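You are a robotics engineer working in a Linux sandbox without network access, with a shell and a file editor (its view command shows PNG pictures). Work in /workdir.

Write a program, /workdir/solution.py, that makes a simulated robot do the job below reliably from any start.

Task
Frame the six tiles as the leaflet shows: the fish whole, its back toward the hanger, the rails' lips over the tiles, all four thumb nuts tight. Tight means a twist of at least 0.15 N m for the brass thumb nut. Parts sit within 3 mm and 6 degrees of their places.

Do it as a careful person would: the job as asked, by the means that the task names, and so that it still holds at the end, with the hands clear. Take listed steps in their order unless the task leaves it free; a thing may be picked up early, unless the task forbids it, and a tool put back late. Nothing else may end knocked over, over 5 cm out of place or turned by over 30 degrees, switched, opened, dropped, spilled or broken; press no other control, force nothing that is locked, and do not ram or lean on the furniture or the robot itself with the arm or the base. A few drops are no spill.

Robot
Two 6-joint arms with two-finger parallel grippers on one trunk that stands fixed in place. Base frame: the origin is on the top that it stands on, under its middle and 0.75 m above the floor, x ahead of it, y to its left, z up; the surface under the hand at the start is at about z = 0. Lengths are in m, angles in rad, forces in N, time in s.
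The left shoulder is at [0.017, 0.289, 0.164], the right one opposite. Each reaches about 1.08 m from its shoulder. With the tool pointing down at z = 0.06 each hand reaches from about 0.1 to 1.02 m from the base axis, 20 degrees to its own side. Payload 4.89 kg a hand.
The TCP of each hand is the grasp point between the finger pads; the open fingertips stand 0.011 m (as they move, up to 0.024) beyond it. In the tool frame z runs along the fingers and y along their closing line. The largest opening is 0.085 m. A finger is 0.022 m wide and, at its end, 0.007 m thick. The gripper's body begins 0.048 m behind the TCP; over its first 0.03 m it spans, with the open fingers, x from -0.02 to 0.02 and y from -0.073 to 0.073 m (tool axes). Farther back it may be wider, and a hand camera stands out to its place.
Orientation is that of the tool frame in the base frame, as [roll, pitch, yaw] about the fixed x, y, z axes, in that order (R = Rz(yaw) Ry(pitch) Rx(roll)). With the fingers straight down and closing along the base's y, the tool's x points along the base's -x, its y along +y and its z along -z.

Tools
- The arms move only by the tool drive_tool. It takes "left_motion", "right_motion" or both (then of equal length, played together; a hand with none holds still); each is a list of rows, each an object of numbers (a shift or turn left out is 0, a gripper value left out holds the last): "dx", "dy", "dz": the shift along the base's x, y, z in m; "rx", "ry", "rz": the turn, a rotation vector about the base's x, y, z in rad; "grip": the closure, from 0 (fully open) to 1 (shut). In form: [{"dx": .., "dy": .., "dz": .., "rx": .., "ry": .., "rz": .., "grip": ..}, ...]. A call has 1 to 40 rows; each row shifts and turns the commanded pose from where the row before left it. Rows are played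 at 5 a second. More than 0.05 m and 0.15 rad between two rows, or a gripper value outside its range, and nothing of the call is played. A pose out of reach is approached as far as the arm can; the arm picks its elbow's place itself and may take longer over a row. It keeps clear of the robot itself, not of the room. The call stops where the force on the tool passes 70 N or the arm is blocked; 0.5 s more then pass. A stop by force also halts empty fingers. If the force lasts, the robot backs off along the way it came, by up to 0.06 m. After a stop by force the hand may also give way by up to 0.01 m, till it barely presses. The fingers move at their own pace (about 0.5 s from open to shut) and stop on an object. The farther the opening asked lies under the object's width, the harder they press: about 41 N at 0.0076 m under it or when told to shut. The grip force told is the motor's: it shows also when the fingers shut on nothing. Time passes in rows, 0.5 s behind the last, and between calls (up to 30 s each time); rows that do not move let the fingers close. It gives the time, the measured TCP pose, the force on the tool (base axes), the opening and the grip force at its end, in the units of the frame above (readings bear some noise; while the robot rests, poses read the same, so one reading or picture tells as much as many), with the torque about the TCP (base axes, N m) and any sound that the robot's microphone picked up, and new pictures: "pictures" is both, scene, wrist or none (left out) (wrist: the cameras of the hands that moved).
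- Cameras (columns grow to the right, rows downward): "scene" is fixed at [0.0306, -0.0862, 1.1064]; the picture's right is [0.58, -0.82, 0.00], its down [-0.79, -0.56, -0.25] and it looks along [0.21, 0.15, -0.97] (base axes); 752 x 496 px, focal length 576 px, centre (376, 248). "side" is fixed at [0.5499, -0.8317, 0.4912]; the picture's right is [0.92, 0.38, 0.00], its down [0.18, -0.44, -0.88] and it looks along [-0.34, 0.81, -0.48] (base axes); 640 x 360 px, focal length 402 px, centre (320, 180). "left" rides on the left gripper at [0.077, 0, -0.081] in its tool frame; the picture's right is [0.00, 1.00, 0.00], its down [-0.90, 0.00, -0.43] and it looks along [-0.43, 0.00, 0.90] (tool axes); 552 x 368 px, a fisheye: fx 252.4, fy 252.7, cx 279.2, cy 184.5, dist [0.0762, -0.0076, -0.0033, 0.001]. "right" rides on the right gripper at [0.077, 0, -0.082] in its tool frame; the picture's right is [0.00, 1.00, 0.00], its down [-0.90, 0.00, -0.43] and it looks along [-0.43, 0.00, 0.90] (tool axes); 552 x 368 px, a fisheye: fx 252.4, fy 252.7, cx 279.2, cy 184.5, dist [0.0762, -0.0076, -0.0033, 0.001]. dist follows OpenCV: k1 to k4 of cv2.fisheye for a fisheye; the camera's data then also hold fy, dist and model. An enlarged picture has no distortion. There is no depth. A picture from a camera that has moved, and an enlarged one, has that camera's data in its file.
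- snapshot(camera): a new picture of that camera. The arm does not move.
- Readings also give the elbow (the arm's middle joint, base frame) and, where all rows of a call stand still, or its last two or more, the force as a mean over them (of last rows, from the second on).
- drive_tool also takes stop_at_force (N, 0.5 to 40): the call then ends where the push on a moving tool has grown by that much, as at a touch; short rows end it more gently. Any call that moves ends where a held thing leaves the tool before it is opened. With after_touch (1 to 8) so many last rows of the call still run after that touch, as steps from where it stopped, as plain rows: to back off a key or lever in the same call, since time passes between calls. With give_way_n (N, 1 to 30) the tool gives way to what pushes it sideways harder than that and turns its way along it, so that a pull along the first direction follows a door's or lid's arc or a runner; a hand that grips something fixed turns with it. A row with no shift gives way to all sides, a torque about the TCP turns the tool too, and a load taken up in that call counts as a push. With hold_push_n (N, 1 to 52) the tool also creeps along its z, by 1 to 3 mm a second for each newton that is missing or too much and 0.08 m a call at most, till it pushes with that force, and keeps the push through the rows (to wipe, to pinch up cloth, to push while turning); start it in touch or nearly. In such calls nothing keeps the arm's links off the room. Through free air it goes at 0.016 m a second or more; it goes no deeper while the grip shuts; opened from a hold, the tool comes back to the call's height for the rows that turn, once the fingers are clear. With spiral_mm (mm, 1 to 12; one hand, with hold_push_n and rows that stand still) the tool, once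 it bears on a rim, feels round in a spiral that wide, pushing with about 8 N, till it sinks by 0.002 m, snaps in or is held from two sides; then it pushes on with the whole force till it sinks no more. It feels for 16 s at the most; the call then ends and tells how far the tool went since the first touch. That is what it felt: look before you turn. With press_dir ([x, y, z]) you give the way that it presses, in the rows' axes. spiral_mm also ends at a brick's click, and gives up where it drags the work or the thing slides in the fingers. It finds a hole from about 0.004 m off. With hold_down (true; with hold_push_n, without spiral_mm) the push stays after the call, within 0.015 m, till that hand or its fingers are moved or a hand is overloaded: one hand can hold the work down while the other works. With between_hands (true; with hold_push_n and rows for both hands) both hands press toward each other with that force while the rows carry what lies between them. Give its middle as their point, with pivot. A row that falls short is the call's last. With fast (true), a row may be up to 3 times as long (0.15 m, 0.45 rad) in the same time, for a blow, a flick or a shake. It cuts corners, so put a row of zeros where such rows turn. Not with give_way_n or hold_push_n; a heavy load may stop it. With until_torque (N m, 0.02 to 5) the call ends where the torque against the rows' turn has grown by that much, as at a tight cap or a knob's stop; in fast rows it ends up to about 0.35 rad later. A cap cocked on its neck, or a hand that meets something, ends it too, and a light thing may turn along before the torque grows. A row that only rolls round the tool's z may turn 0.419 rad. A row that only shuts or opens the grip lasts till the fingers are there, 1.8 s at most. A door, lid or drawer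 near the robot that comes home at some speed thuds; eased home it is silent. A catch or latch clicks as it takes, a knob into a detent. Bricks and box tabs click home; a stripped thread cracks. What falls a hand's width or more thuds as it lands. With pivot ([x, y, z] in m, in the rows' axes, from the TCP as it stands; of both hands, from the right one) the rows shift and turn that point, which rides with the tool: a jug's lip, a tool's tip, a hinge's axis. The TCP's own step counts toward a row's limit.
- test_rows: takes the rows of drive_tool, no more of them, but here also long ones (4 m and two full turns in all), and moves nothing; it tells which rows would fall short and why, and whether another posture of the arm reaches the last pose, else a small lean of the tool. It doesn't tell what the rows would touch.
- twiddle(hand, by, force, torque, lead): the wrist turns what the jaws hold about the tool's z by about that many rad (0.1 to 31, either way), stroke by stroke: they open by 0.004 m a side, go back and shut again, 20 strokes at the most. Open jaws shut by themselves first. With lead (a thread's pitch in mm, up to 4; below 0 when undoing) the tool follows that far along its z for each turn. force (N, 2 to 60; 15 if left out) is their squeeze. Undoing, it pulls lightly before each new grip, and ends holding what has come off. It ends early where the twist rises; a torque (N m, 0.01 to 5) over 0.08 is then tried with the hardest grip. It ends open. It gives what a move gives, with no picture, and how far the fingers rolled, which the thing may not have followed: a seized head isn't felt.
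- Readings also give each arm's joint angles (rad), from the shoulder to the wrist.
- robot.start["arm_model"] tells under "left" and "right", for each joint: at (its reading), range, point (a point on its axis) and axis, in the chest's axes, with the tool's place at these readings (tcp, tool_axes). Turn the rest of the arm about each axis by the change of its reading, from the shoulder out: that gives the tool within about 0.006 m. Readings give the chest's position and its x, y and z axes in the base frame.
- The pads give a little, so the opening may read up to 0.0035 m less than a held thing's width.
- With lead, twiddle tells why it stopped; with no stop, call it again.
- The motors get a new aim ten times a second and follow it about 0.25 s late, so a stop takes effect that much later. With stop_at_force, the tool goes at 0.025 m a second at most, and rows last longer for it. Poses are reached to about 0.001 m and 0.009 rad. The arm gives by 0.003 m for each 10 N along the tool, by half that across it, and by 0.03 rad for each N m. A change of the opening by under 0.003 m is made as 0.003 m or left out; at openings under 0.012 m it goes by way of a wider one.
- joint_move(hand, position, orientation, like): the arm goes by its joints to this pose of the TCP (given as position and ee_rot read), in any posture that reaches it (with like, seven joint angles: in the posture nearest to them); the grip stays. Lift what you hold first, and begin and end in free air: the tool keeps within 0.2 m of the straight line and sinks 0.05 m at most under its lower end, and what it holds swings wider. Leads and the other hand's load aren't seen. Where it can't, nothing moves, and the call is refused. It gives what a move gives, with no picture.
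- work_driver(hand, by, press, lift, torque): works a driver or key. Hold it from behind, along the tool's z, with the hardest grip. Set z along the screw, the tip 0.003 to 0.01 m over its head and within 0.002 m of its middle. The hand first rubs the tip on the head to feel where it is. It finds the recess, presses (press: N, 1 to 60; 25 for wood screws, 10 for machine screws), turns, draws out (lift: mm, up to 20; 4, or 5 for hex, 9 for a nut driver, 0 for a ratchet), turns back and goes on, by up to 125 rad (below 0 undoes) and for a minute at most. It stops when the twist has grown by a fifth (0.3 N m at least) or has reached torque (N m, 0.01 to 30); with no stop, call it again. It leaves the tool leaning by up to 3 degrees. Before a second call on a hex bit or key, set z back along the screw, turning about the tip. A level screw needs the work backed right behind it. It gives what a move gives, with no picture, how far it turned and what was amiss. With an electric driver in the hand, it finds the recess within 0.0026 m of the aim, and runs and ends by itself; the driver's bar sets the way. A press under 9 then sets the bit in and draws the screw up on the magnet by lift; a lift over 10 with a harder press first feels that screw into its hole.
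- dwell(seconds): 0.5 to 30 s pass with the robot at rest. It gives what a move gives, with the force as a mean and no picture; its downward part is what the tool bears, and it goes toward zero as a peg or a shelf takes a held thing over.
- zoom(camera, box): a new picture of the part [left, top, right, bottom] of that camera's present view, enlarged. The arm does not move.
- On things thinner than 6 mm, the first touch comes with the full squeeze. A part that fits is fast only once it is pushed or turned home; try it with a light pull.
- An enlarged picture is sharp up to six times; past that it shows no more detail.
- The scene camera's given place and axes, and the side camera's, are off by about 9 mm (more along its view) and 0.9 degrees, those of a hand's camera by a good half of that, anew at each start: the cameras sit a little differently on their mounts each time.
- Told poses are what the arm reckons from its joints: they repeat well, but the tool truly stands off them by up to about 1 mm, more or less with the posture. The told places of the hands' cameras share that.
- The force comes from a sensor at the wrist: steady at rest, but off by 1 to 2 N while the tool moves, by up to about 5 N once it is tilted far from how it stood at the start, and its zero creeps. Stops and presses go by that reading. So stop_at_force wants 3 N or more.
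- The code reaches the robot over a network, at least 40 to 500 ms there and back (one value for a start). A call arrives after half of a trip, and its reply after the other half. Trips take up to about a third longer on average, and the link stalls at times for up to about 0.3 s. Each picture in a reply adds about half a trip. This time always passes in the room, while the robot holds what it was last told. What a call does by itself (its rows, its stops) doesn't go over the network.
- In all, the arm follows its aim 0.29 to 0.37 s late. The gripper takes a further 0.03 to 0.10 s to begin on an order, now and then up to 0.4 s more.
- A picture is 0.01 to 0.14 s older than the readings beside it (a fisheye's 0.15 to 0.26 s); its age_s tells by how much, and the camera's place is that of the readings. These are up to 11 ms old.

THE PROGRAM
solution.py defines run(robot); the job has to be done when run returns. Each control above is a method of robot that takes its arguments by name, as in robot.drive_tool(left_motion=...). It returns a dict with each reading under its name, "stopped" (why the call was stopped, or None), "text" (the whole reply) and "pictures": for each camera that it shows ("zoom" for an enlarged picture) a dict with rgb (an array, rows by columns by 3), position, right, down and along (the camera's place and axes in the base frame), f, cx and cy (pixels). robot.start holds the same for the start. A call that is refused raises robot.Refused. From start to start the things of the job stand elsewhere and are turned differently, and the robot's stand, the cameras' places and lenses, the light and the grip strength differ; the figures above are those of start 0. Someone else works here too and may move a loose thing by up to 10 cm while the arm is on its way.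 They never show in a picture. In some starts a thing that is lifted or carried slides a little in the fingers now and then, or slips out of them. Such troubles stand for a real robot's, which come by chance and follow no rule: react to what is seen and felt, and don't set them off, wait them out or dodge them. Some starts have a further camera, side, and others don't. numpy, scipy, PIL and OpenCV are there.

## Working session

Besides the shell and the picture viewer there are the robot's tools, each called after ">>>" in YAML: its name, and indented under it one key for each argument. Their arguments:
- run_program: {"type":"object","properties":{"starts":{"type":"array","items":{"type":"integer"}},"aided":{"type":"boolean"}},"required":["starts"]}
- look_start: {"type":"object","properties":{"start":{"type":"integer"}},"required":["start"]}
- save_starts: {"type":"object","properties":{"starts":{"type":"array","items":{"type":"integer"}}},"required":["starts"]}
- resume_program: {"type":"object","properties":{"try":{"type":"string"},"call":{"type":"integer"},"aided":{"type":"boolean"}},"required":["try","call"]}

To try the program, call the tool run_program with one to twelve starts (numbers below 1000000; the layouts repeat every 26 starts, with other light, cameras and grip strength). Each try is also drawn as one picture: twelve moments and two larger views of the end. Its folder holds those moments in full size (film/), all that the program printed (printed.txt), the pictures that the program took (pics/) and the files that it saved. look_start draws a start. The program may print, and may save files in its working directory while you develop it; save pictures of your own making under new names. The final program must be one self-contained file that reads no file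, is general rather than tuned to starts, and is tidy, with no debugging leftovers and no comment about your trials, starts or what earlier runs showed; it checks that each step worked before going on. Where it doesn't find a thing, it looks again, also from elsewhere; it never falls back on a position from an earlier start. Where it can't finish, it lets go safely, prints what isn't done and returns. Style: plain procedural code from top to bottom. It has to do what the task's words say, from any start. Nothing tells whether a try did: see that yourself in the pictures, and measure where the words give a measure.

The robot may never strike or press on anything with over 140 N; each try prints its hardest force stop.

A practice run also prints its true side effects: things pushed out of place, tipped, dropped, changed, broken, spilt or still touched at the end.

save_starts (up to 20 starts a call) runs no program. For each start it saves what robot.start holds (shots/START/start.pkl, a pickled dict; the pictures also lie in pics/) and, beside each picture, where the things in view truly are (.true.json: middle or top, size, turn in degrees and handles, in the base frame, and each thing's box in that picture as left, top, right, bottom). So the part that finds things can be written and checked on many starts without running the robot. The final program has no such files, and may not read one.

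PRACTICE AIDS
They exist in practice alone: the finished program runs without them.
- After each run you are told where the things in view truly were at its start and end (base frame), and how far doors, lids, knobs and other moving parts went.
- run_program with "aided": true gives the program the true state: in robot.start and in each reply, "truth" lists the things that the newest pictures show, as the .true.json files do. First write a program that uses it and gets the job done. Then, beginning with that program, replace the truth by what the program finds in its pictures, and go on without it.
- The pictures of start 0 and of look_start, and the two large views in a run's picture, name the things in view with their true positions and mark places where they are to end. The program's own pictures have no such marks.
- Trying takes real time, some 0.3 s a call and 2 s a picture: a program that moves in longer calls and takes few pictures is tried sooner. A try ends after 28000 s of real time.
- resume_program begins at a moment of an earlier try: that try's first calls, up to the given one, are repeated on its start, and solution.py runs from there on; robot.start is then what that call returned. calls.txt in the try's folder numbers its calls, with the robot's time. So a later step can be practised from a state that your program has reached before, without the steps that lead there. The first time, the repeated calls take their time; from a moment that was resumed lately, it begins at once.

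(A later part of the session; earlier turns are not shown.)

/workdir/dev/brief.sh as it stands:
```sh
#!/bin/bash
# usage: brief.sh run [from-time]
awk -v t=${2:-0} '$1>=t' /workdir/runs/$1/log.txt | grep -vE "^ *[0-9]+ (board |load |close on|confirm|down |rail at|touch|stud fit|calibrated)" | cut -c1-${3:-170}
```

View /workdir/runs/046_start90/film.png

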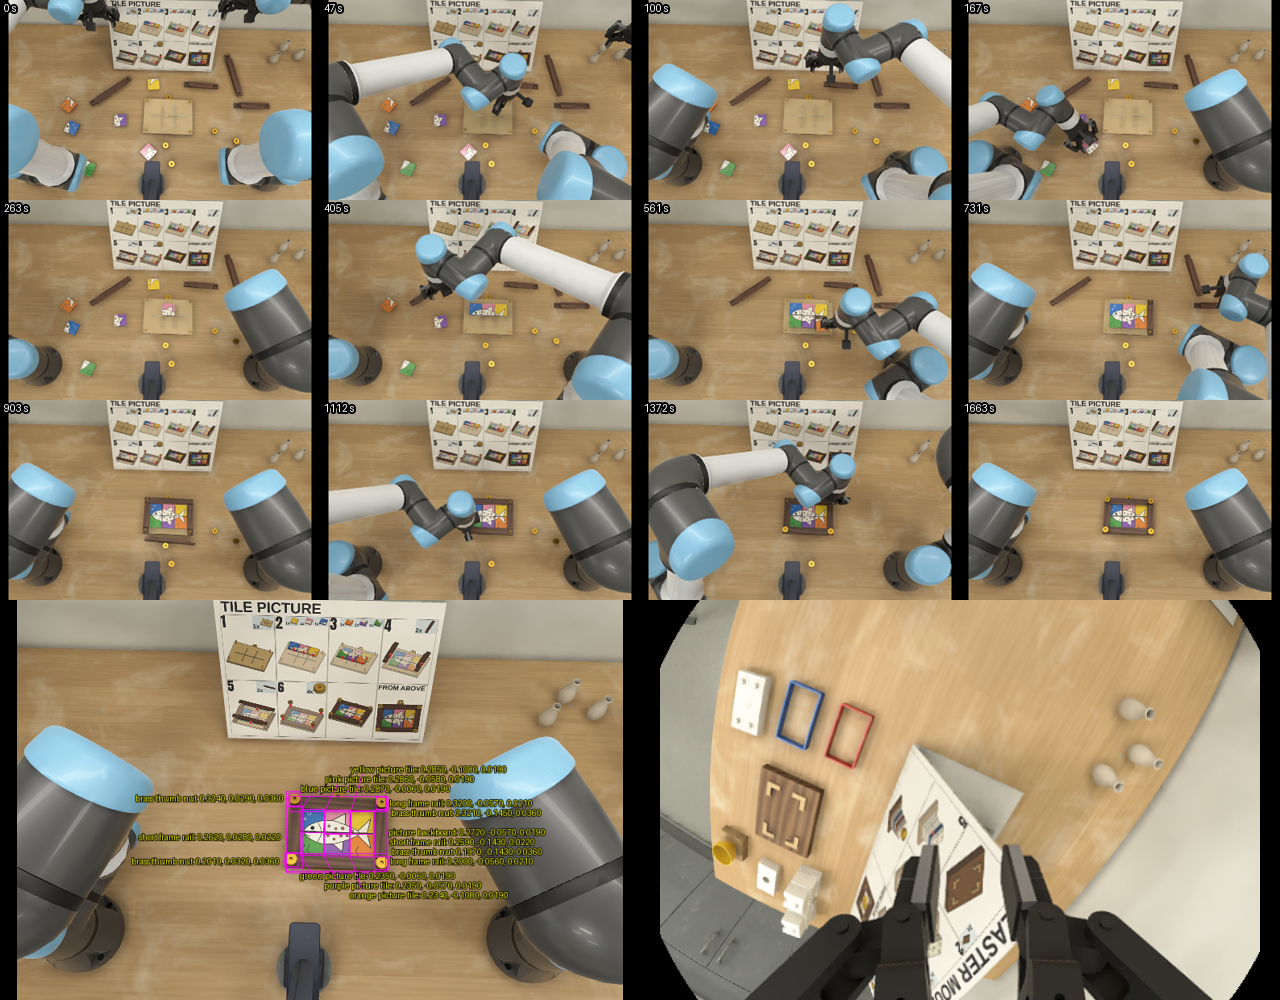

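>>> run_program:
  starts: [96,97,98,99,100,101,102,103,104,105,106,107]

```text
start 96: the program ran to its end; ended at 1814 s after 959 calls; force stops 0; side effects: none; picture: runs/047_start96/film.png
truly, at the start (base frame, m): picture backboard middle [0.277, 0.025, 0.019], turned -87.0 degrees; blue picture tile middle [0.413, 0.161, 0.005], turned 78.0 degrees; pink picture tile middle [0.135, -0.045, 0.005], turned -131.0 degrees; yellow picture tile middle [0.134, 0.107, 0.005], turned 35.0 degrees; green picture tile middle [0.488, 0.249, 0.005], turned 121.0 degrees; purple picture tile middle [0.083, 0.247, 0.005], turned 52.0 degrees; orange picture tile middle [0.315, 0.18, 0.005], turned 31.0 degrees; short frame rail middle [0.1, -0.279, 0.008], turned 140.0 degrees; long frame rail middle [0.33, 0.42, 0.008], turned -124.0 degrees; short frame rail middle [0.379, -0.353, 0.008], turned -30.0 degrees; long frame rail middle [0.365, -0.158, 0.008], turned 35.0 degrees; brass thumb nut middle [0.198, -0.429, 0.007], turned 101.0 degrees; brass thumb nut middle [0.176, -0.18, 0.007], turned -171.0 degrees; brass thumb nut middle [0.093, -0.131, 0.007], turned -33.0 degrees; brass thumb nut middle [0.226, -0.113, 0.007], turned -62.0 degrees; unfired bud vase middle [0.53, -0.46, 0.038], turned -90.0 degrees
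truly, at the end (base frame, m): picture backboard middle [0.277, 0.034, 0.019], turned -88.0 degrees; blue picture tile middle [0.289, 0.086, 0.019], turned -88.0 degrees; pink picture tile middle [0.291, 0.034, 0.019], turned -88.0 degrees; yellow picture tile middle [0.293, -0.016, 0.019], turned -88.0 degrees; green picture tile middle [0.239, 0.084, 0.019], turned -88.0 degrees; purple picture tile middle [0.241, 0.033, 0.019], turned -88.0 degrees; orange picture tile middle [0.243, -0.018, 0.019], turned -88.0 degrees; short frame rail middle [0.262, 0.119, 0.022], turned -178.0 degrees; long frame rail middle [0.206, 0.032, 0.021], turned -88.0 degrees; short frame rail middle [0.269, -0.052, 0.022], turned 2.0 degrees; long frame rail middle [0.326, 0.036, 0.021], turned 92.0 degrees; brass thumb nut middle [0.324, 0.123, 0.036], turned 142.0 degrees; brass thumb nut middle [0.331, -0.051, 0.036], turned 163.0 degrees; brass thumb nut middle [0.201, 0.119, 0.036], turned -41.0 degrees; brass thumb nut middle [0.208, -0.056, 0.036], turned -95.0 degrees; plaster mould leaflet middle [0.359, -0.87, 0.133], turned -90.0 degrees
The frame is finished.

start 97: the program ran to its end; ended at 1292 s after 676 calls; force stops 0; side effects: none; picture: runs/047_start97/film.png
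truly, at the start (base frame, m): picture backboard middle [0.253, 0.022, 0.019], turned -86.0 degrees; blue picture tile middle [0.352, 0.368, 0.005], turned 141.0 degrees; pink picture tile middle [0.383, 0.05, 0.005], turned 89.0 degrees; yellow picture tile middle [0.173, 0.263, 0.005], turned -132.0 degrees; green picture tile middle [0.081, 0.252, 0.005], turned 170.0 degrees; purple picture tile middle [0.235, 0.392, 0.005], turned -6.0 degrees; orange picture tile middle [0.334, 0.194, 0.005], turned 61.0 degrees; short frame rail middle [0.159, -0.24, 0.008], turned 12.0 degrees; long frame rail middle [0.413, 0.192, 0.008], turned -94.0 degrees; short frame rail middle [0.197, -0.322, 0.008], turned -169.0 degrees; long frame rail middle [0.405, -0.127, 0.008], turned 76.0 degrees; brass thumb nut middle [0.476, -0.245, 0.007], turned 116.0 degrees; brass thumb nut middle [0.092, 0.006, 0.007], turned -8.0 degrees; brass thumb nut middle [0.02, -0.192, 0.007], turned 40.0 degrees; brass thumb nut middle [0.129, -0.08, 0.007], turned -146.0 degrees; tile picture leaflet middle [0.572, 0.03, 0.133], turned -92.0 degrees
truly, at the end (base frame, m): picture backboard middle [0.252, 0.017, 0.019], turned -87.0 degrees; blue picture tile middle [0.263, 0.068, 0.019], turned -86.0 degrees; pink picture tile middle [0.267, 0.018, 0.019], turned -86.0 degrees; yellow picture tile middle [0.27, -0.033, 0.019], turned -87.0 degrees; green picture tile middle [0.213, 0.065, 0.019], turned -87.0 degrees; purple picture tile middle [0.215, 0.015, 0.019], turned -86.0 degrees; orange picture tile middle [0.219, -0.036, 0.019], turned -87.0 degrees; short frame rail middle [0.246, -0.069, 0.022], turned 4.0 degrees; long frame rail middle [0.181, 0.012, 0.021], turned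 -87.0 degrees; short frame rail middle [0.236, 0.102, 0.022], turned -176.0 degrees; long frame rail middle [0.3, 0.019, 0.021], turned 93.0 degrees; brass thumb nut middle [0.297, 0.107, 0.036], turned -112.0 degrees; brass thumb nut middle [0.174, 0.099, 0.036], turned -32.0 degrees; brass thumb nut middle [0.308, -0.067, 0.036], turned -8.0 degrees; brass thumb nut middle [0.185, -0.075, 0.036], turned 167.0 degrees; plaster mould leaflet middle [0.359, -0.87, 0.133], turned -90.0 degrees
The frame is finished.

start 98: the program ran to its end; ended at 2195 s after 1054 calls; force stops 0; side effects: none; picture: runs/047_start98/film.png
truly, at the start (base frame, m): picture backboard middle [0.316, -0.03, 0.019], turned -90.0 degrees; blue picture tile middle [0.465, -0.027, 0.005], turned -150.0 degrees; pink picture tile middle [0.137, -0.084, 0.005], turned 145.0 degrees; yellow picture tile middle [0.259, 0.174, 0.005], turned 54.0 degrees; green picture tile middle [0.305, 0.265, 0.005], turned 46.0 degrees; purple picture tile middle [0.171, 0.067, 0.005], turned 57.0 degrees; orange picture tile middle [0.354, 0.176, 0.005], turned -31.0 degrees; short frame rail middle [0.338, -0.253, 0.008], turned 80.0 degrees; long frame rail middle [0.445, 0.189, 0.008], turned -94.0 degrees; short frame rail middle [0.101, -0.274, 0.008], turned -30.0 degrees; long frame rail middle [0.433, -0.18, 0.008], turned 90.0 degrees; brass thumb nut middle [0.31, -0.385, 0.007], turned 121.0 degrees; brass thumb nut middle [0.496, -0.324, 0.007], turned -20.0 degrees; brass thumb nut middle [0.458, -0.436, 0.007], turned 151.0 degrees; brass thumb nut middle [0.36, -0.373, 0.007], turned 163.0 degrees; unfired bud vase middle [0.58, -0.51, 0.038], turned -90.0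 degrees
truly, at the end (base frame, m): picture backboard middle [0.32, -0.036, 0.019], turned -91.0 degrees; blue picture tile middle [0.336, 0.017, 0.019], turned -91.0 degrees; pink picture tile middle [0.336, -0.035, 0.019], turned -91.0 degrees; yellow picture tile middle [0.334, -0.086, 0.019], turned -91.0 degrees; green picture tile middle [0.285, 0.017, 0.019], turned -91.0 degrees; purple picture tile middle [0.284, -0.035, 0.019], turned -91.0 degrees; orange picture tile middle [0.283, -0.085, 0.019], turned -91.0 degrees; short frame rail middle [0.307, -0.121, 0.022], turned -1.0 degrees; long frame rail middle [0.249, -0.035, 0.021], turned -91.0 degrees; short frame rail middle [0.311, 0.051, 0.022], turned 179.0 degrees; long frame rail middle [0.369, -0.037, 0.021], turned 89.0 degrees; brass thumb nut middle [0.249, 0.053, 0.036], turned -167.0 degrees; brass thumb nut middle [0.246, -0.122, 0.036], turned -44.0 degrees; brass thumb nut middle [0.372, 0.051, 0.036], turned 176.0 degrees; brass thumb nut middle [0.369, -0.124, 0.036], turned 133.0 degrees; steel spindle middle [0.233, 0.639, 0.041], turned 90.0 degrees
The frame is finished.

start 99: the program ran to its end; ended at 1097 s after 649 calls; force stops 0; side effects: none; picture: runs/047_start99/film.png
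truly, at the start (base frame, m): picture backboard middle [0.343, 0.028, 0.019], turned -173.0 degrees; blue picture tile middle [0.093, 0.152, 0.005], turned -95.0 degrees; pink picture tile middle [0.206, 0.258, 0.005], turned 160.0 degrees; yellow picture tile middle [0.295, 0.314, 0.005], turned -152.0 degrees; green picture tile middle [0.545, 0.23, 0.005], turned 169.0 degrees; purple picture tile middle [0.294, 0.395, 0.005], turned 128.0 degrees; orange picture tile middle [0.358, 0.218, 0.005], turned -13.0 degrees; short frame rail middle [0.231, -0.173, 0.008], turned -159.0 degrees; long frame rail middle [0.484, 0.027, 0.008], turned -89.0 degrees; short frame rail middle [0.059, -0.198, 0.008], turned 10.0 degrees; long frame rail middle [0.399, -0.183, 0.008], turned 76.0 degrees; brass thumb nut middle [0.286, -0.316, 0.007], turned -108.0 degrees; brass thumb nut middle [0.352, -0.344, 0.007], turned -131.0 degrees; brass thumb nut middle [0.281, -0.439, 0.007], turned 6.0 degrees; brass thumb nut middle [0.425, -0.348, 0.007], turned -107.0 degrees; tile picture leaflet middle [0.619, -0.03, 0.133], turned -90.0 degrees
truly, at the end (base frame, m): picture backboard middle [0.347, 0.032, 0.019], turned -174.0 degrees; blue picture tile middle [0.4, 0.022, 0.019], turned -175.0 degrees; pink picture tile middle [0.349, 0.017, 0.019], turned -174.0 degrees; yellow picture tile middle [0.297, 0.013, 0.019], turned -175.0 degrees; green picture tile middle [0.395, 0.074, 0.019], turned -174.0 degrees; purple picture tile middle [0.344, 0.068, 0.019], turned -174.0 degrees; orange picture tile middle [0.293, 0.064, 0.019], turned -174.0 degrees; short frame rail middle [0.261, 0.034, 0.022], turned -84.0 degrees; long frame rail middle [0.34, 0.103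, 0.021], turned -174.0 degrees; short frame rail middle [0.431, 0.052, 0.022], turned 96.0 degrees; long frame rail middle [0.352, -0.016, 0.021], turned 6.0 degrees; brass thumb nut middle [0.253, 0.096, 0.036], turned -148.0 degrees; brass thumb nut middle [0.265, -0.027, 0.036], turned -147.0 degrees; brass thumb nut middle [0.426, 0.114, 0.036], turned -7.0 degrees; brass thumb nut middle [0.439, -0.009, 0.036], turned -94.0 degrees; steel spindle middle [0.233, 0.639, 0.041], turned 90.0 degrees
The frame is finished.

start 100: the program ran to its end; ended at 1269 s after 697 calls; force stops 0; side effects: none; picture: runs/047_start100/film.png
truly, at the start (base frame, m): picture backboard middle [0.352, -0.1, 0.019], turned -80.0 degrees; blue picture tile middle [0.406, 0.206, 0.005], turned 42.0 degrees; pink picture tile middle [0.361, 0.318, 0.005], turned 160.0 degrees; yellow picture tile middle [0.261, 0.271, 0.005], turned 179.0 degrees; green picture tile middle [0.114, 0.022, 0.005], turned 176.0 degrees; purple picture tile middle [0.123, 0.166, 0.005], turned 75.0 degrees; orange picture tile middle [0.204, -0.026, 0.005], turned -175.0 degrees; short frame rail middle [0.191, -0.237, 0.008], turned -113.0 degrees; long frame rail middle [0.384, 0.097, 0.008], turned 27.0 degrees; short frame rail middle [0.29, -0.483, 0.008], turned -176.0 degrees; long frame rail middle [0.4, -0.315, 0.008], turned -4.0 degrees; brass thumb nut middle [0.148, -0.129, 0.007], turned -66.0 degrees; brass thumb nut middle [0.494, -0.243, 0.007], turned -141.0 degrees; brass thumb nut middle [0.42, -0.436, 0.007], turned -97.0 degrees; brass thumb nut middle [0.432, -0.247, 0.007], turned -90.0 degrees; tile picture leaflet middle [0.625, -0.053,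 0.133], turned -91.0 degrees
truly, at the end (base frame, m): picture backboard middle [0.35, -0.097, 0.019], turned -80.0 degrees; blue picture tile middle [0.355, -0.044, 0.019], turned -80.0 degrees; pink picture tile middle [0.364, -0.094, 0.019], turned -80.0 degrees; yellow picture tile middle [0.374, -0.145, 0.019], turned -79.0 degrees; green picture tile middle [0.304, -0.054, 0.019], turned -79.0 degrees; purple picture tile middle [0.313, -0.103, 0.019], turned -79.0 degrees; orange picture tile middle [0.323, -0.153, 0.019], turned -79.0 degrees; short frame rail middle [0.323, -0.015, 0.022], turned -169.0 degrees; long frame rail middle [0.398, -0.087, 0.021], turned 100.0 degrees; short frame rail middle [0.355, -0.182, 0.022], turned 11.0 degrees; long frame rail middle [0.28, -0.11, 0.021], turned -80.0 degrees; brass thumb nut middle [0.294, -0.195, 0.036], turned -105.0 degrees; brass thumb nut middle [0.384, -0.002, 0.036], turned -136.0 degrees; brass thumb nut middle [0.263, -0.024, 0.036], turned -110.0 degrees; brass thumb nut middle [0.415, -0.173, 0.036], turned -135.0 degrees; small turntable leaflet middle [0.428, 0.81, 0.133], turned -90.0 degrees
The frame is finished.

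start 101: the program ran to its end; ended at 1677 s after 910 calls; force stops 0; side effects: none; picture: runs/047_start101/film.png
truly, at the start (base frame, m): picture backboard middle [0.185, 0.038, 0.019], turned -65.0 degrees; blue picture tile middle [0.462, 0.224, 0.005], turned -134.0 degrees; pink picture tile middle [0.272, 0.233, 0.005], turned -10.0 degrees; yellow picture tile middle [0.159, 0.353, 0.005], turned -10.0 degrees; green picture tile middle [0.331, 0.334, 0.005], turned -124.0 degrees; purple picture tile middle [0.573, 0.264, 0.005], turned 99.0 degrees; orange picture tile middle [0.186, 0.251, 0.005], turned -108.0 degrees; short frame rail middle [0.308, -0.237, 0.008], turned -79.0 degrees; long frame rail middle [0.406, 0.089, 0.008], turned -128.0 degrees; short frame rail middle [0.237, -0.425, 0.008], turned 22.0 degrees; long frame rail middle [0.444, -0.17, 0.008], turned -109.0 degrees; brass thumb nut middle [0.259, -0.12, 0.007], turned 119.0 degrees; brass thumb nut middle [0.425, -0.349, 0.007], turned 1.0 degrees; brass thumb nut middle [0.355, -0.09, 0.007], turned -171.0 degrees; brass thumb nut middle [0.126, -0.226, 0.007], turned -91.0 degrees; unfired bud vase middle [0.58, -0.46, 0.038], turned -90.0 degrees
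truly, at the end (base frame, m): picture backboard middle [0.221, 0.018, 0.019], turned -61.0 degrees; blue picture tile middle [0.208, 0.07, 0.019], turned -62.0 degrees; pink picture tile middle [0.234, 0.025, 0.019], turned -61.0 degrees; yellow picture tile middle [0.258, -0.021, 0.019], turned -61.0 degrees; green picture tile middle [0.165, 0.045, 0.019], turned -61.0 degrees; purple picture tile middle [0.189, 0.0, 0.019], turned -61.0 degrees; orange picture tile middle [0.213, -0.044, 0.019], turned -62.0 degrees; short frame rail middle [0.251, -0.062, 0.022], turned 29.0 degrees; long frame rail middle [0.264, 0.041, 0.021], turned 118.0 degrees; short frame rail middle [0.17, 0.088, 0.022], turned -151.0 degrees; long frame rail middle [0.159, -0.016, 0.021], turned -62.0 degrees; brass thumb nut middle [0.199, -0.094, 0.036], turned 73.0 degrees; brass thumb nut middle [0.115, 0.06, 0.036], turned 62.0 degrees; brass thumb nut middle [0.307, -0.035, 0.036], turned -21.0 degrees; brass thumb nut middle [0.224, 0.119, 0.036], turned -108.0 degrees; steel spindle middle [0.233, 0.689, 0.041], turned 90.0 degrees
The frame is finished.

start 102: the program ran to its end; ended at 1500 s after 802 calls; force stops 0; side effects: none; picture: runs/047_start102/film.png
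truly, at the start (base frame, m): picture backboard middle [0.239, 0.061, 0.019], turned 160.0 degrees; blue picture tile middle [0.215, 0.528, 0.005], turned -154.0 degrees; pink picture tile middle [0.243, 0.431, 0.005], turned 82.0 degrees; yellow picture tile middle [0.41, 0.308, 0.005], turned -21.0 degrees; green picture tile middle [0.333, 0.27, 0.005], turned -105.0 degrees; purple picture tile middle [0.228, 0.304, 0.005], turned 139.0 degrees; orange picture tile middle [0.327, 0.493, 0.005], turned -157.0 degrees; short frame rail middle [0.293, -0.08, 0.008], turned 1.0 degrees; long frame rail middle [0.443, -0.064, 0.008], turned -90.0 degrees; short frame rail middle [0.368, -0.296, 0.008], turned 83.0 degrees; long frame rail middle [0.187, -0.282, 0.008], turned -87.0 degrees; brass thumb nut middle [0.236, -0.372, 0.007], turned -100.0 degrees; brass thumb nut middle [0.296, -0.135, 0.007], turned 87.0 degrees; brass thumb nut middle [0.316, -0.214, 0.007], turned -9.0 degrees; brass thumb nut middle [0.375, -0.171, 0.007], turned 176.0 degrees; tile picture leaflet middle [0.585, 0.045, 0.133], turned -86.0 degrees
truly, at the end (base frame, m): picture backboard middle [0.238, 0.064, 0.019], turned 159.0 degrees; blue picture tile middle [0.28, 0.033, 0.019], turned 159.0 degrees; pink picture tile middle [0.233, 0.051, 0.019], turned 159.0 degrees; yellow picture tile middle [0.185, 0.069, 0.019], turned 159.0 degrees; green picture tile middle [0.298, 0.08, 0.019], turned 159.0 degrees; purple picture tile middle [0.251, 0.098, 0.019], turned 159.0 degrees; orange picture tile middle [0.204, 0.117, 0.019], turned 159.0 degrees; short frame rail middle [0.322, 0.044, 0.022], turned 69.0 degrees; long frame rail middle [0.22, 0.019, 0.021], turned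 -21.0 degrees; short frame rail middle [0.163, 0.105, 0.022], turned -111.0 degrees; long frame rail middle [0.263, 0.131, 0.021], turned 159.0 degrees; brass thumb nut middle [0.138, 0.048, 0.036], turned -134.0 degrees; brass thumb nut middle [0.301, -0.015, 0.036], turned 39.0 degrees; brass thumb nut middle [0.183, 0.163, 0.036], turned -32.0 degrees; brass thumb nut middle [0.345, 0.1, 0.036], turned 134.0 degrees; plaster mould leaflet middle [0.409, -0.82, 0.133], turned -90.0 degrees
The frame is finished.

start 103: the program ran to its end; ended at 1147 s after 701 calls; force stops 0; side effects: none; picture: runs/047_start103/film.png
truly, at the start (base frame, m): picture backboard middle [0.233, 0.049, 0.019], turned 162.0 degrees; blue picture tile middle [0.064, 0.115, 0.005], turned 45.0 degrees; pink picture tile middle [0.347, 0.499, 0.005], turned 13.0 degrees; yellow picture tile middle [0.34, 0.216, 0.005], turned -71.0 degrees; green picture tile middle [0.547, 0.328, 0.005], turned -33.0 degrees; purple picture tile middle [0.244, 0.347, 0.005], turned -50.0 degrees; orange picture tile middle [0.461, 0.371, 0.005], turned -22.0 degrees; short frame rail middle [0.378, -0.098, 0.008], turned 0.0 degrees; long frame rail middle [0.439, 0.159, 0.008], turned -94.0 degrees; short frame rail middle [0.127, -0.223, 0.008], turned 73.0 degrees; long frame rail middle [0.32, -0.148, 0.008], turned -179.0 degrees; brass thumb nut middle [0.341, -0.318, 0.007], turned 47.0 degrees; brass thumb nut middle [0.42, -0.303, 0.007], turned 63.0 degrees; brass thumb nut middle [0.28, -0.225, 0.007], turned 113.0 degrees; brass thumb nut middle [0.348, -0.247, 0.007], turned 53.0 degrees; tile picture leaflet middle [0.6, 0.008, 0.133], turned -86.0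 degrees
truly, at the end (base frame, m): picture backboard middle [0.231, 0.05, 0.019], turned 162.0 degrees; blue picture tile middle [0.276, 0.021, 0.019], turned 163.0 degrees; pink picture tile middle [0.227, 0.036, 0.019], turned 163.0 degrees; yellow picture tile middle [0.178, 0.051, 0.019], turned 163.0 degrees; green picture tile middle [0.291, 0.069, 0.019], turned 163.0 degrees; purple picture tile middle [0.242, 0.085, 0.019], turned 163.0 degrees; orange picture tile middle [0.194, 0.1, 0.019], turned 162.0 degrees; short frame rail middle [0.316, 0.035, 0.022], turned 72.0 degrees; long frame rail middle [0.252, 0.118, 0.021], turned 162.0 degrees; short frame rail middle [0.153, 0.086, 0.022], turned -107.0 degrees; long frame rail middle [0.217, 0.004, 0.021], turned -18.0 degrees; brass thumb nut middle [0.17, 0.146, 0.036], turned 71.0 degrees; brass thumb nut middle [0.133, 0.028, 0.036], turned 45.0 degrees; brass thumb nut middle [0.299, -0.024, 0.036], turned -177.0 degrees; brass thumb nut middle [0.336, 0.093, 0.036], turned 34.0 degrees; plaster mould leaflet middle [0.409, -0.82, 0.133], turned -90.0 degrees
The frame is finished.

start 104: the program ran to its end; ended at 1315 s after 711 calls; force stops 0; side effects: none; picture: runs/047_start104/film.png
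truly, at the start (base frame, m): picture backboard middle [0.309, -0.123, 0.019], turned 92.0 degrees; blue picture tile middle [0.491, 0.342, 0.005], turned 95.0 degrees; pink picture tile middle [0.076, 0.071, 0.005], turned -81.0 degrees; yellow picture tile middle [0.086, 0.283, 0.005], turned -94.0 degrees; green picture tile middle [0.29, 0.096, 0.005], turned 52.0 degrees; purple picture tile middle [0.375, 0.312, 0.005], turned -148.0 degrees; orange picture tile middle [0.29, 0.395, 0.005], turned -176.0 degrees; short frame rail middle [0.177, -0.136, 0.008], turned -101.0 degrees; long frame rail middle [0.435, 0.101, 0.008], turned 134.0 degrees; short frame rail middle [0.321, -0.343, 0.008], turned -85.0 degrees; long frame rail middle [0.443, -0.276, 0.008], turned 81.0 degrees; brass thumb nut middle [0.375, -0.269, 0.007], turned -59.0 degrees; brass thumb nut middle [0.176, -0.339, 0.007], turned -29.0 degrees; brass thumb nut middle [0.184, -0.418, 0.007], turned 29.0 degrees; brass thumb nut middle [0.345, -0.444, 0.007], turned -2.0 degrees; tile picture leaflet middle [0.628, 0.006, 0.133], turned -90.0 degrees
truly, at the end (base frame, m): picture backboard middle [0.311, -0.123, 0.019], turned 92.0 degrees; blue picture tile middle [0.299, -0.174, 0.019], turned 92.0 degrees; pink picture tile middle [0.297, -0.124, 0.019], turned 92.0 degrees; yellow picture tile middle [0.294, -0.072, 0.019], turned 93.0 degrees; green picture tile middle [0.351, -0.173, 0.019], turned 92.0 degrees; purple picture tile middle [0.348, -0.121, 0.019], turned 93.0 degrees; orange picture tile middle [0.345, -0.07, 0.019], turned 93.0 degrees; short frame rail middle [0.318, -0.037, 0.022], turned -178.0 degrees; long frame rail middle [0.382, -0.119, 0.021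], turned 92.0 degrees; short frame rail middle [0.326, -0.208, 0.022], turned 3.0 degrees; long frame rail middle [0.263, -0.125, 0.021], turned -88.0 degrees; brass thumb nut middle [0.387, -0.207, 0.036], turned -110.0 degrees; brass thumb nut middle [0.256, -0.038, 0.036], turned -40.0 degrees; brass thumb nut middle [0.379, -0.032, 0.036], turned 99.0 degrees; brass thumb nut middle [0.264, -0.212, 0.036], turned -50.0 degrees; steel spindle middle [0.233, 0.639, 0.041], turned 90.0 degrees
The frame is finished.

start 105: the program ran to its end; ended at 1166 s after 691 calls; force stops 0; side effects: none; picture: runs/047_start105/film.png
truly, at the start (base frame, m): picture backboard middle [0.301, 0.058, 0.019], turned -90.0 degrees; blue picture tile middle [0.279, 0.28, 0.005], turned 92.0 degrees; pink picture tile middle [0.277, 0.4, 0.005], turned 23.0 degrees; yellow picture tile middle [0.272, 0.508, 0.005], turned 177.0 degrees; green picture tile middle [0.162, 0.26, 0.005], turned -5.0 degrees; purple picture tile middle [0.301, 0.208, 0.005], turned 91.0 degrees; orange picture tile middle [0.366, 0.307, 0.005], turned -48.0 degrees; short frame rail middle [0.318, -0.113, 0.008], turned 162.0 degrees; long frame rail middle [0.459, 0.15, 0.008], turned -91.0 degrees; short frame rail middle [0.406, -0.268, 0.008], turned 107.0 degrees; long frame rail middle [0.433, -0.08, 0.008], turned 90.0 degrees; brass thumb nut middle [0.245, -0.209, 0.007], turned -4.0 degrees; brass thumb nut middle [0.13, -0.164, 0.007], turned 30.0 degrees; brass thumb nut middle [0.49, -0.002, 0.007], turned 49.0 degrees; brass thumb nut middle [0.185, -0.172, 0.007], turned 21.0 degrees; tile picture leaflet middle [0.628, 0.09, 0.133], turned -89.0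 degrees
truly, at the end (base frame, m): picture backboard middle [0.3, 0.059, 0.019], turned -90.0 degrees; blue picture tile middle [0.315, 0.11, 0.019], turned -90.0 degrees; pink picture tile middle [0.315, 0.059, 0.019], turned -90.0 degrees; yellow picture tile middle [0.315, 0.008, 0.019], turned -90.0 degrees; green picture tile middle [0.264, 0.109, 0.019], turned -90.0 degrees; purple picture tile middle [0.264, 0.058, 0.019], turned -90.0 degrees; orange picture tile middle [0.264, 0.008, 0.019], turned -90.0 degrees; short frame rail middle [0.289, 0.145, 0.022], turned -180.0 degrees; long frame rail middle [0.229, 0.058, 0.021], turned -90.0 degrees; short frame rail middle [0.289, -0.027, 0.022], turned 0.0 degrees; long frame rail middle [0.35, 0.059, 0.021], turned 90.0 degrees; brass thumb nut middle [0.228, 0.146, 0.036], turned -32.0 degrees; brass thumb nut middle [0.351, 0.146, 0.036], turned 23.0 degrees; brass thumb nut middle [0.351, -0.028, 0.036], turned 14.0 degrees; brass thumb nut middle [0.228, -0.028, 0.036], turned -29.0 degrees; plaster mould leaflet middle [0.409, -0.82, 0.133], turned -90.0 degrees
The frame is finished.

start 106: the program ran to its end; ended at 1140 s after 642 calls; force stops 0; side effects: none; picture: runs/047_start106/film.png
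truly, at the start (base frame, m): picture backboard middle [0.234, -0.012, 0.019], turned -178.0 degrees; blue picture tile middle [0.268, 0.237, 0.005], turned -103.0 degrees; pink picture tile middle [0.178, 0.163, 0.005], turned 42.0 degrees; yellow picture tile middle [0.1, 0.265, 0.005], turned -66.0 degrees; green picture tile middle [0.448, 0.271, 0.005], turned -13.0 degrees; purple picture tile middle [0.337, 0.163, 0.005], turned -85.0 degrees; orange picture tile middle [0.257, 0.327, 0.005], turned -172.0 degrees; short frame rail middle [0.075, -0.219, 0.008], turned 168.0 degrees; long frame rail middle [0.454, 0.047, 0.008], turned -67.0 degrees; short frame rail middle [0.375, -0.298, 0.008], turned 178.0 degrees; long frame rail middle [0.411, -0.194, 0.008], turned -17.0 degrees; brass thumb nut middle [0.288, -0.374, 0.007], turned -95.0 degrees; brass thumb nut middle [0.192, -0.167, 0.007], turned -110.0 degrees; brass thumb nut middle [0.374, -0.1, 0.007], turned -146.0 degrees; brass thumb nut middle [0.373, -0.422, 0.007], turned 84.0 degrees; tile picture leaflet middle [0.619, -0.03, 0.133], turned -90.0 degrees
truly, at the end (base frame, m): picture backboard middle [0.268, -0.022, 0.019], turned -171.0 degrees; blue picture tile middle [0.32, -0.028, 0.019], turned -171.0 degrees; pink picture tile middle [0.27, -0.037, 0.019], turned -171.0 degrees; yellow picture tile middle [0.22, -0.044, 0.019], turned -171.0 degrees; green picture tile middle [0.311, 0.022, 0.019], turned -171.0 degrees; purple picture tile middle [0.262, 0.013, 0.019], turned -171.0 degrees; orange picture tile middle [0.212, 0.005, 0.019], turned -170.0 degrees; short frame rail middle [0.182, -0.025, 0.022], turned -81.0 degrees; long frame rail middle [0.256, 0.048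, 0.021], turned -171.0 degrees; short frame rail middle [0.35, 0.003, 0.022], turned 99.0 degrees; long frame rail middle [0.275, -0.071, 0.021], turned 9.0 degrees; brass thumb nut middle [0.17, 0.035, 0.036], turned -104.0 degrees; brass thumb nut middle [0.19, -0.086, 0.036], turned -141.0 degrees; brass thumb nut middle [0.362, -0.058, 0.036], turned -156.0 degrees; brass thumb nut middle [0.342, 0.064, 0.036], turned 71.0 degrees; steel spindle middle [0.233, 0.639, 0.041], turned 90.0 degrees
The frame is finished.

start 107: the program ran to its end; ended at 1345 s after 700 calls; force stops 0; side effects: none; picture: runs/047_start107/film.png
truly, at the start (base frame, m): picture backboard middle [0.23, 0.011, 0.019], turned -148.0 degrees; blue picture tile middle [0.318, 0.308, 0.005], turned -101.0 degrees; pink picture tile middle [0.354, 0.414, 0.005], turned 175.0 degrees; yellow picture tile middle [0.268, 0.388, 0.005], turned -98.0 degrees; green picture tile middle [0.502, 0.33, 0.005], turned -158.0 degrees; purple picture tile middle [0.286, 0.182, 0.005], turned -80.0 degrees; orange picture tile middle [0.146, 0.275, 0.005], turned 134.0 degrees; short frame rail middle [0.4, -0.192, 0.008], turned 98.0 degrees; long frame rail middle [0.417, 0.158, 0.008], turned -90.0 degrees; short frame rail middle [0.162, -0.196, 0.008], turned 167.0 degrees; long frame rail middle [0.464, -0.059, 0.008], turned -83.0 degrees; brass thumb nut middle [0.412, -0.426, 0.007], turned -92.0 degrees; brass thumb nut middle [0.212, -0.306, 0.007], turned 52.0 degrees; brass thumb nut middle [0.521, -0.249, 0.007], turned -146.0 degrees; brass thumb nut middle [0.404, -0.323, 0.007], turned 40.0 degrees; tile picture leaflet middle [0.617, 0.013, 0.133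], turned -93.0 degrees
truly, at the end (base frame, m): picture backboard middle [0.229, 0.008, 0.019], turned -149.0 degrees; blue picture tile middle [0.28, 0.022, 0.019], turned -149.0 degrees; pink picture tile middle [0.236, -0.005, 0.019], turned -149.0 degrees; yellow picture tile middle [0.193, -0.03, 0.019], turned -149.0 degrees; green picture tile middle [0.254, 0.065, 0.019], turned -149.0 degrees; purple picture tile middle [0.21, 0.039, 0.019], turned -149.0 degrees; orange picture tile middle [0.167, 0.012, 0.019], turned -149.0 degrees; short frame rail middle [0.297, 0.062, 0.022], turned 121.0 degrees; long frame rail middle [0.255, -0.035, 0.021], turned 31.0 degrees; short frame rail middle [0.15, -0.027, 0.022], turned -59.0 degrees; long frame rail middle [0.193, 0.069, 0.021], turned -149.0 degrees; brass thumb nut middle [0.117, 0.025, 0.036], turned -103.0 degrees; brass thumb nut middle [0.181, -0.081, 0.036], turned 1.0 degrees; brass thumb nut middle [0.267, 0.115, 0.036], turned -175.0 degrees; brass thumb nut middle [0.33, 0.009, 0.036], turned 51.0 degrees; steel spindle middle [0.233, 0.689, 0.041], turned 90.0 degrees
The frame is finished.
```

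```bash
cd /workdir; for r in runs/047_*; do echo "== $r $(grep -c DROPPED $r/log.txt) drops, $(grep -c rubbed $r/log.txt) rubs, $(grep -c ' plan ' $r/log.txt) plans"; grep -E "STOP|SOUND|GIVE|caught|drag|shove|tow|not tight|search|handover" $r/log.txt | grep -v "held thing left" | cut -c1-170; done; dev/brief.sh 047_start98 0 130 | grep -v STATE | head -90
```

```text
== runs/047_start100 0 drops, 14 rubs, 16 plans
== runs/047_start101 2 drops, 2 rubs, 22 plans
 174 towed [32.7, 26.8, 0.0, 0.0, 0.0, 3.0]
== runs/047_start102 1 drops, 0 rubs, 20 plans
== runs/047_start103 0 drops, 0 rubs, 15 plans
== runs/047_start104 0 drops, 2 rubs, 20 plans
== runs/047_start105 1 drops, 1 rubs, 18 plans
== runs/047_start106 0 drops, 0 rubs, 15 plans
 155 towed [-42.0, -0.3, 0.0, 0.0, 0.0, 0.0]
== runs/047_start107 0 drops, 1 rubs, 15 plans
== runs/047_start96 4 drops, 4 rubs, 26 plans
1437 plan handover left [0.326, 0.124, 0.056, 0.583, -0.0, -0.005] [0.411, 0.106, 0.025, -1.511, 0.873, 0.0] 0.845 None
1578 plan handover left [0.438, 0.192, 0.025, 1.76, 0.873, -0.015] [0.412, 0.167, 0.025, -1.457, 0.873, 0.0] 1 None
== runs/047_start97 0 drops, 5 rubs, 18 plans
== runs/047_start98 4 drops, 12 rubs, 27 plans
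 860 plan handover left [0.3, -0.256, 0.026, 1.094, 0.872, -0.028] [0.254, -0.228, 0.026, 1.9, 0.873, 0.0] 1 None
1792 plan handover left [0.389, -0.304, 0.025, 0.915, 0.873, -0.007] [0.399, -0.293, 0.025, 2.579, 0.873, 0.0] 1 None
== runs/047_start99 0 drops, 2 rubs, 16 plans
 146 plan pink tile right [0.137, -0.083, 0.026, 0.955, -0.0, 0.0] [0.332, -0.03, 0.04, 3.142, -0.0, 0.0] 1 0
 193 slot pink tile [-0.6, 0.2, -0.0, 0.6, -0.1, 0.4] 0.738
 193 plan blue tile right [0.465, -0.027, 0.026, 0.517, -0.0, 0.0] [0.332, 0.024, 0.04, 1.574, -0.0, 0.0] 1 0
 213 STOP stopped in row 9 (right hand): the held thing left the tool; the commanded pose is now the measured one
 213 DROPPED tile [0.332, 0.023, 0.086, 1.571, 0.004, 0.0]
 213 MISLAID [332.1, 23.4, 85.8, -0.2, 0.2, 90.0] True
 261 examine tile blue [319.3, 25.2, 21.6, -7.3, 3.0, -88.8] [319.0, 23.8, 15.3, 4.8, 3.3, 90.0] 0.757
 261 plan detour left [0.321, 0.024, 0.039, -1.569, 0.0, -0.089] [0.17, -0.03, 0.025, -1.57, -0.0, 0.0] 0.678 None
 288 weight 1.1 [0.08, 0.11, -0.01] [-0.002, 0.0, 0.003, -0.001, -0.018, 0.085]
 292 weight 0.9 [0.08, 0.04, -0.01] [-0.002, 0.0, 0.003, -0.001, -0.018, 0.085]
 301 set down [169.8, -29.9, -0.5, 0.7, 0.9, -90.2] True -0.853
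 308 slot pink tile [0.0, 0.3, -1.5, 0.0, 0.6, -0.1] 0.925
 308 plan blue tile left [0.17, -0.03, 0.026, -1.575, -0.0, 0.0] [0.332, 0.022, 0.04, -1.567, -0.0, 0.0] 1 0
 339 slot blue tile [1.1, 0.9, -0.4, 0.1, 0.5, 0.0] 0.923
 339 plan yellow tile left [0.259, 0.174, 0.026, -2.194, -0.0, 0.0] [0.333, -0.083, 0.04, 1.576, -0.0, 0.0] 1 0
 362 STOP stopped in row 31 (left hand): the held thing left the tool; the commanded pose is now the measured one
 362 DROPPED tile [0.333, -0.082, 0.085, 1.575, -0.003, -0.001]
 362 MISLAID [332.9, -81.9, 84.8, 0.1, -0.2, 90.2] True
 416 examine tile yellow [310.2, -71.1, 27.6, 4.0, -13.6, 84.9] [310.9, -71.4, 30.5, -116.6, 127.4, 11.8] 0.688
 416 plan detour left [0.311, -0.071, 0.042, 1.485, 0.0, 0.019] [0.17, -0.057, 0.022, 1.481, 0.175, 0.0] 1 None
 437 weight 1.7 [0.02, 0.12, -0.04] [-0.0, 0.003, 0.005, -0.002, 0.185, -0.021]
 442 MISLAID [310.8, -69.6, 20.7, 7.8, 8.8, -94.7] True
 481 examine tile yellow [310.9, -71.7, 26.3, 6.1, 2.2, -3.3] [311.4, -70.5, 20.8, 11.4, -0.3, -4.6] 0.803
 481 plan detour left [0.311, -0.072, 0.042, -1.651, -0.0, -0.003] [0.17, -0.057, 0.022, -1.651, -0.175, 0.0] 1 None
 497 weight 2 [0.07, 0.11, -0.04] [0.0, 0.003, 0.005, -0.0, -0.199, 0.002]
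 502 MISLAID [311.4, -70.5, 20.8, 9.3, 8.8, -94.3] True
 554 examine tile yellow [311.8, -72.6, 25.9, 7.4, 5.0, -2.2] [311.9, -73.4, 30.3, -169.1, 6.9, 1.2] 0.793
 554 plan detour right [0.312, -0.072, 0.042, -1.65, -0.0, -0.021] [0.17, -0.057, 0.022, -1.655, -0.175, 0.0] 1 None
 576 weight 0.7 [0.1, 0.03, -0.03] [-0.0, 0.003, 0.005, -0.002, -0.184, 0.017]
 580 weight 0.7 [-0.02, 0.05, -0.06] [-0.0, 0.003, 0.005, -0.002, -0.184, 0.017]
 588 set down [169.3, -60.5, 2.0, 0.6, 0.7, -94.8] True 1.23
 608 slot pink tile [-0.1, 0.5, -1.2, -0.4, 0.3, 0.2] 0.73
 612 slot blue tile [1.1, 0.9, -0.4, -0.0, 0.9, -0.0] 0.944
 612 plan yellow tile right [0.169, -0.06, 0.026, -1.655, -0.0, 0.0] [0.333, -0.083, 0.04, -1.566, -0.0, 0.0] 1 0
 654 slot yellow tile [-0.2, 0.3, -1.0, -0.2, 0.3, -0.1] 0.973
 654 plan purple tile right [0.171, 0.067, 0.026, -0.573, -0.0, 0.0] [0.278, -0.029, 0.04, 3.147, -0.0, 0.0] 1 0
 693 slot purple tile [-0.8, 0.5, -0.7, 0.2, 0.2, 0.3] 0.866
 693 plan green tile left [0.305, 0.264, 0.026, 0.812, -0.0, 0.0] [0.27, 0.024, 0.04, -1.569, -0.0, 0.0] 1 0
 741 slot green tile [0.2, -7.5, -1.0, 0.9, -1.3, -0.1] 0.737
 751 nudge [0.0, -1.0] 7.68 1.6
 756 slot green tile [0.2, 0.7, -0.4, 0.4, 0.6, 0.1] 0.814
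 756 plan orange tile left [0.354, 0.176, 0.026, -2.116, -0.0, 0.0] [0.278, -0.09, 0.04, -3.139, -0.0, 0.0] 1 0
 793 slot orange tile [11.4, 0.4, -0.3, 0.0, -0.1, 0.0] 0.641
 801 nudge [1.0, 0.0] 11.4 0.792
 806 slot orange tile [-0.1, 0.5, 0.2, 0.1, -0.3, -0.1] 0.567
 806 plan short rail at the tail left [0.34, -0.247, 0.033, -1.744, -0.0, 0.0] [0.305, -0.115, 0.047, -3.136, -0.0, 0.0] 1 0
 824 STOP stopped in row 2 (left hand): the held thing left the tool; the commanded pose is now the measured one
 824 DROPPED short rail [0.339, -0.253, 0.085, -1.747, -0.004, -0.002]
 824 MISLAID [338.9, -253.4, 85.4, -0.3, -0.1, -100.1] True
 860 examine short rail None [305.4, -251.1, 7.5, -0.0, -0.0, -116.2] [304.3, -248.8, 15.0, 152.0, 94.8, 0.8] 0.823
 860 plan handover left [0.3, -0.256, 0.026, 1.094, 0.872, -0.028] [0.254, -0.228, 0.026, 1.9, 0.873, 0.0] 1 None
 888 weight 0.7 [-0.25, 0.35, -0.25] [0.0, -0.0, 0.001, 0.032, -0.001, 0.042]
 891 weight 0.7 [-0.23, 0.31, -0.24] [0.0, -0.0, 0.001, 0.032, -0.001, 0.042]
 916 handed over True [-1.3, -1.4, -4.1] [-0.09, 0.13, -0.15]
 930 set down [258.8, -239.6, 3.8, 0.1, 0.1, 108.9] True 3.84
 933 plan short rail at the tail right [0.257, -0.24, 0.033, 1.9, -0.0, 0.0] [0.306, -0.115, 0.047, 0.005, -0.0, 0.0] 1 0
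 966 slot short rail at the tail [-0.2, -0.4, 0.2, -0.0, 0.7, -0.0] 0.772
 966 plan detour left [0.066, -0.254, 0.029, -0.52, -0.0, 0.0] [0.106, -0.218, 0.029, -0.52, -0.0, 0.0] 1 None
 999 set down [140.8, -240.1, -0.2, 0.0, -0.2, -29.6] True -0.394
1002 plan short rail at the head left [0.142, -0.238, 0.033, -0.517, -0.0, 0.0] [0.304, 0.056, 0.047, -3.138, -0.0, 0.0] 1 0
1035 rubbed [-0.432, 0.079, 22.592, -7.328, -2.0, -1.593] [-2.8, 1.5, 7.1] [0.24, 0.0, -0.09]
1049 rubbed [-0.375, 0.131, 7.331, 2.858, -5.0, 1.593] [0.1, 0.5, 0.5] [0.14, 0.09, 0.08]
1056 slot short rail at the head [-0.8, -0.5, 0.8, -0.2, -0.1, 0.1] 0.751
1056 plan long rail at the back left [0.432, -0.18, 0.033, -1.577, -0.0, 0.0] [0.364, -0.031, 0.047, -1.561, -0.0, 0.0] 1 0
1086 rubbed [-0.405, -0.102, 8.965, 3.942, 9.0, 1.593] [-1.8, -1.1, 6.2] [0.39, 0.13, 0.0]
1095 rubbed [-0.105, -0.302, 6.465, 1.942, 11.0, -5.593] [-4.0, 2.0, 11.4] [0.39, 0.22, -0.01]
1111 rubbed [0.294, -0.743, 6.339, -5.298, 1.626, -1.332] [-2.4, -1.1, 8.5] [0.31, 0.14, -0.06]
1127 rubbed [-0.569, -0.088, 9.088, -0.337, 11.026, -5.545] [-2.3, 1.1, 5.6] [0.36, 0.1, -0.02]
1136 rubbed [0.131, -0.488, 7.088, -5.337, 13.026, -7.545] [-3.1, 4.4, 8.8] [0.39, 0.19, -0.07]
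1151 rubbed [0.554, -0.826, 5.749, -4.434, 7.242, -2.752] [-2.7, 4.5, 9.8] [0.4, 0.16, -0.03]
1164 rubbed [-0.772, -2.401, 7.945, -6.841, 3.16, -2.784] [-1.9, 1.3, 4.6] [0.33, 0.18, -0.11]
1173 rubbed [0.228, -3.301, 5.445, -6.841, -1.84, -7.969] [-3.9, 1.3, 9.9] [0.3, 0.18, -0.08]
1182 set down [434.5, -179.7, 19.2, 0.2, -0.1, 89.7] True 19.2
1184 MISLAID [434.5, -179.7, 19.2, 0.2, -0.1, 89.7] True
1212 examine long rail None [433.2, -173.7, 7.5, 0.0, 0.0, 89.4] [435.2, -173.5, -0.4, -0.5, 0.1, 89.3] 0.868
1220 slot pink tile [-0.5, 0.3, -0.4, -0.2, -0.1, 0.1] 0.721
1230 slot blue tile [-0.8, 2.4, -0.6, -0.3, 0.1, 2.1] 1
1236 nudge [0.0, 1.0] 3.37 0.802
1242 slot blue tile [-1.2, -0.6, -0.6, -0.3, -0.1, -0.1] 1
1247 slot yellow tile [0.3, 0.1, -0.4, 0.0, -0.4, -0.2] 0.95
1252 slot purple tile [-0.5, 0.4, -0.0, 0.2, 0.5, 0.0] 0.646
1257 slot green tile [-0.3, 0.3, -0.2, 0.4, -0.0, 0.2] 0.967
1262 slot orange tile [-0.2, 0.2, 0.0, -0.1, 0.0, 0.0] 0.851
1262 plan long rail at the belly left [0.445, 0.187, 0.033, -1.636, -0.0, 0.0] [0.249, -0.034, 0.047, -1.569, -0.0, 0.0] 1 0
1296 rubbed [-0.005, -0.718, 6.936, -3.951, 0.0, -3.593] [-2.7, 0.3, 0.9] [0.07, 0.06, -0.22]
1302 slot long rail at the belly [1.0, 0.5, 0.9, 0.1, 0.3, 0.1] 0.608
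1302 plan long rail at the back left [0.433, -0.173, 0.033, 1.559, -0.0, 0.0] [0.368, -0.034, 0.047, 1.575, -0.0, 0.0] 1 0
1337 rubbed [-0.477, -0.685, 0.32, -3.79, 2.0, 5.593] [-2.2, -0.1, 6.4] [0.18, 0.2, -0.02]
1344 slot long rail at the back [-0.2, -0.4, 0.2, -0.1, 0.2, 0.2] 0.865
1344 plan thumb nut 1 right [0.36, -0.372, 0.029, 0.0, -0.0, 0.0] [0.37, -0.123, 0.058, 0.17, -0.0, 0.0] 1 2.44
```

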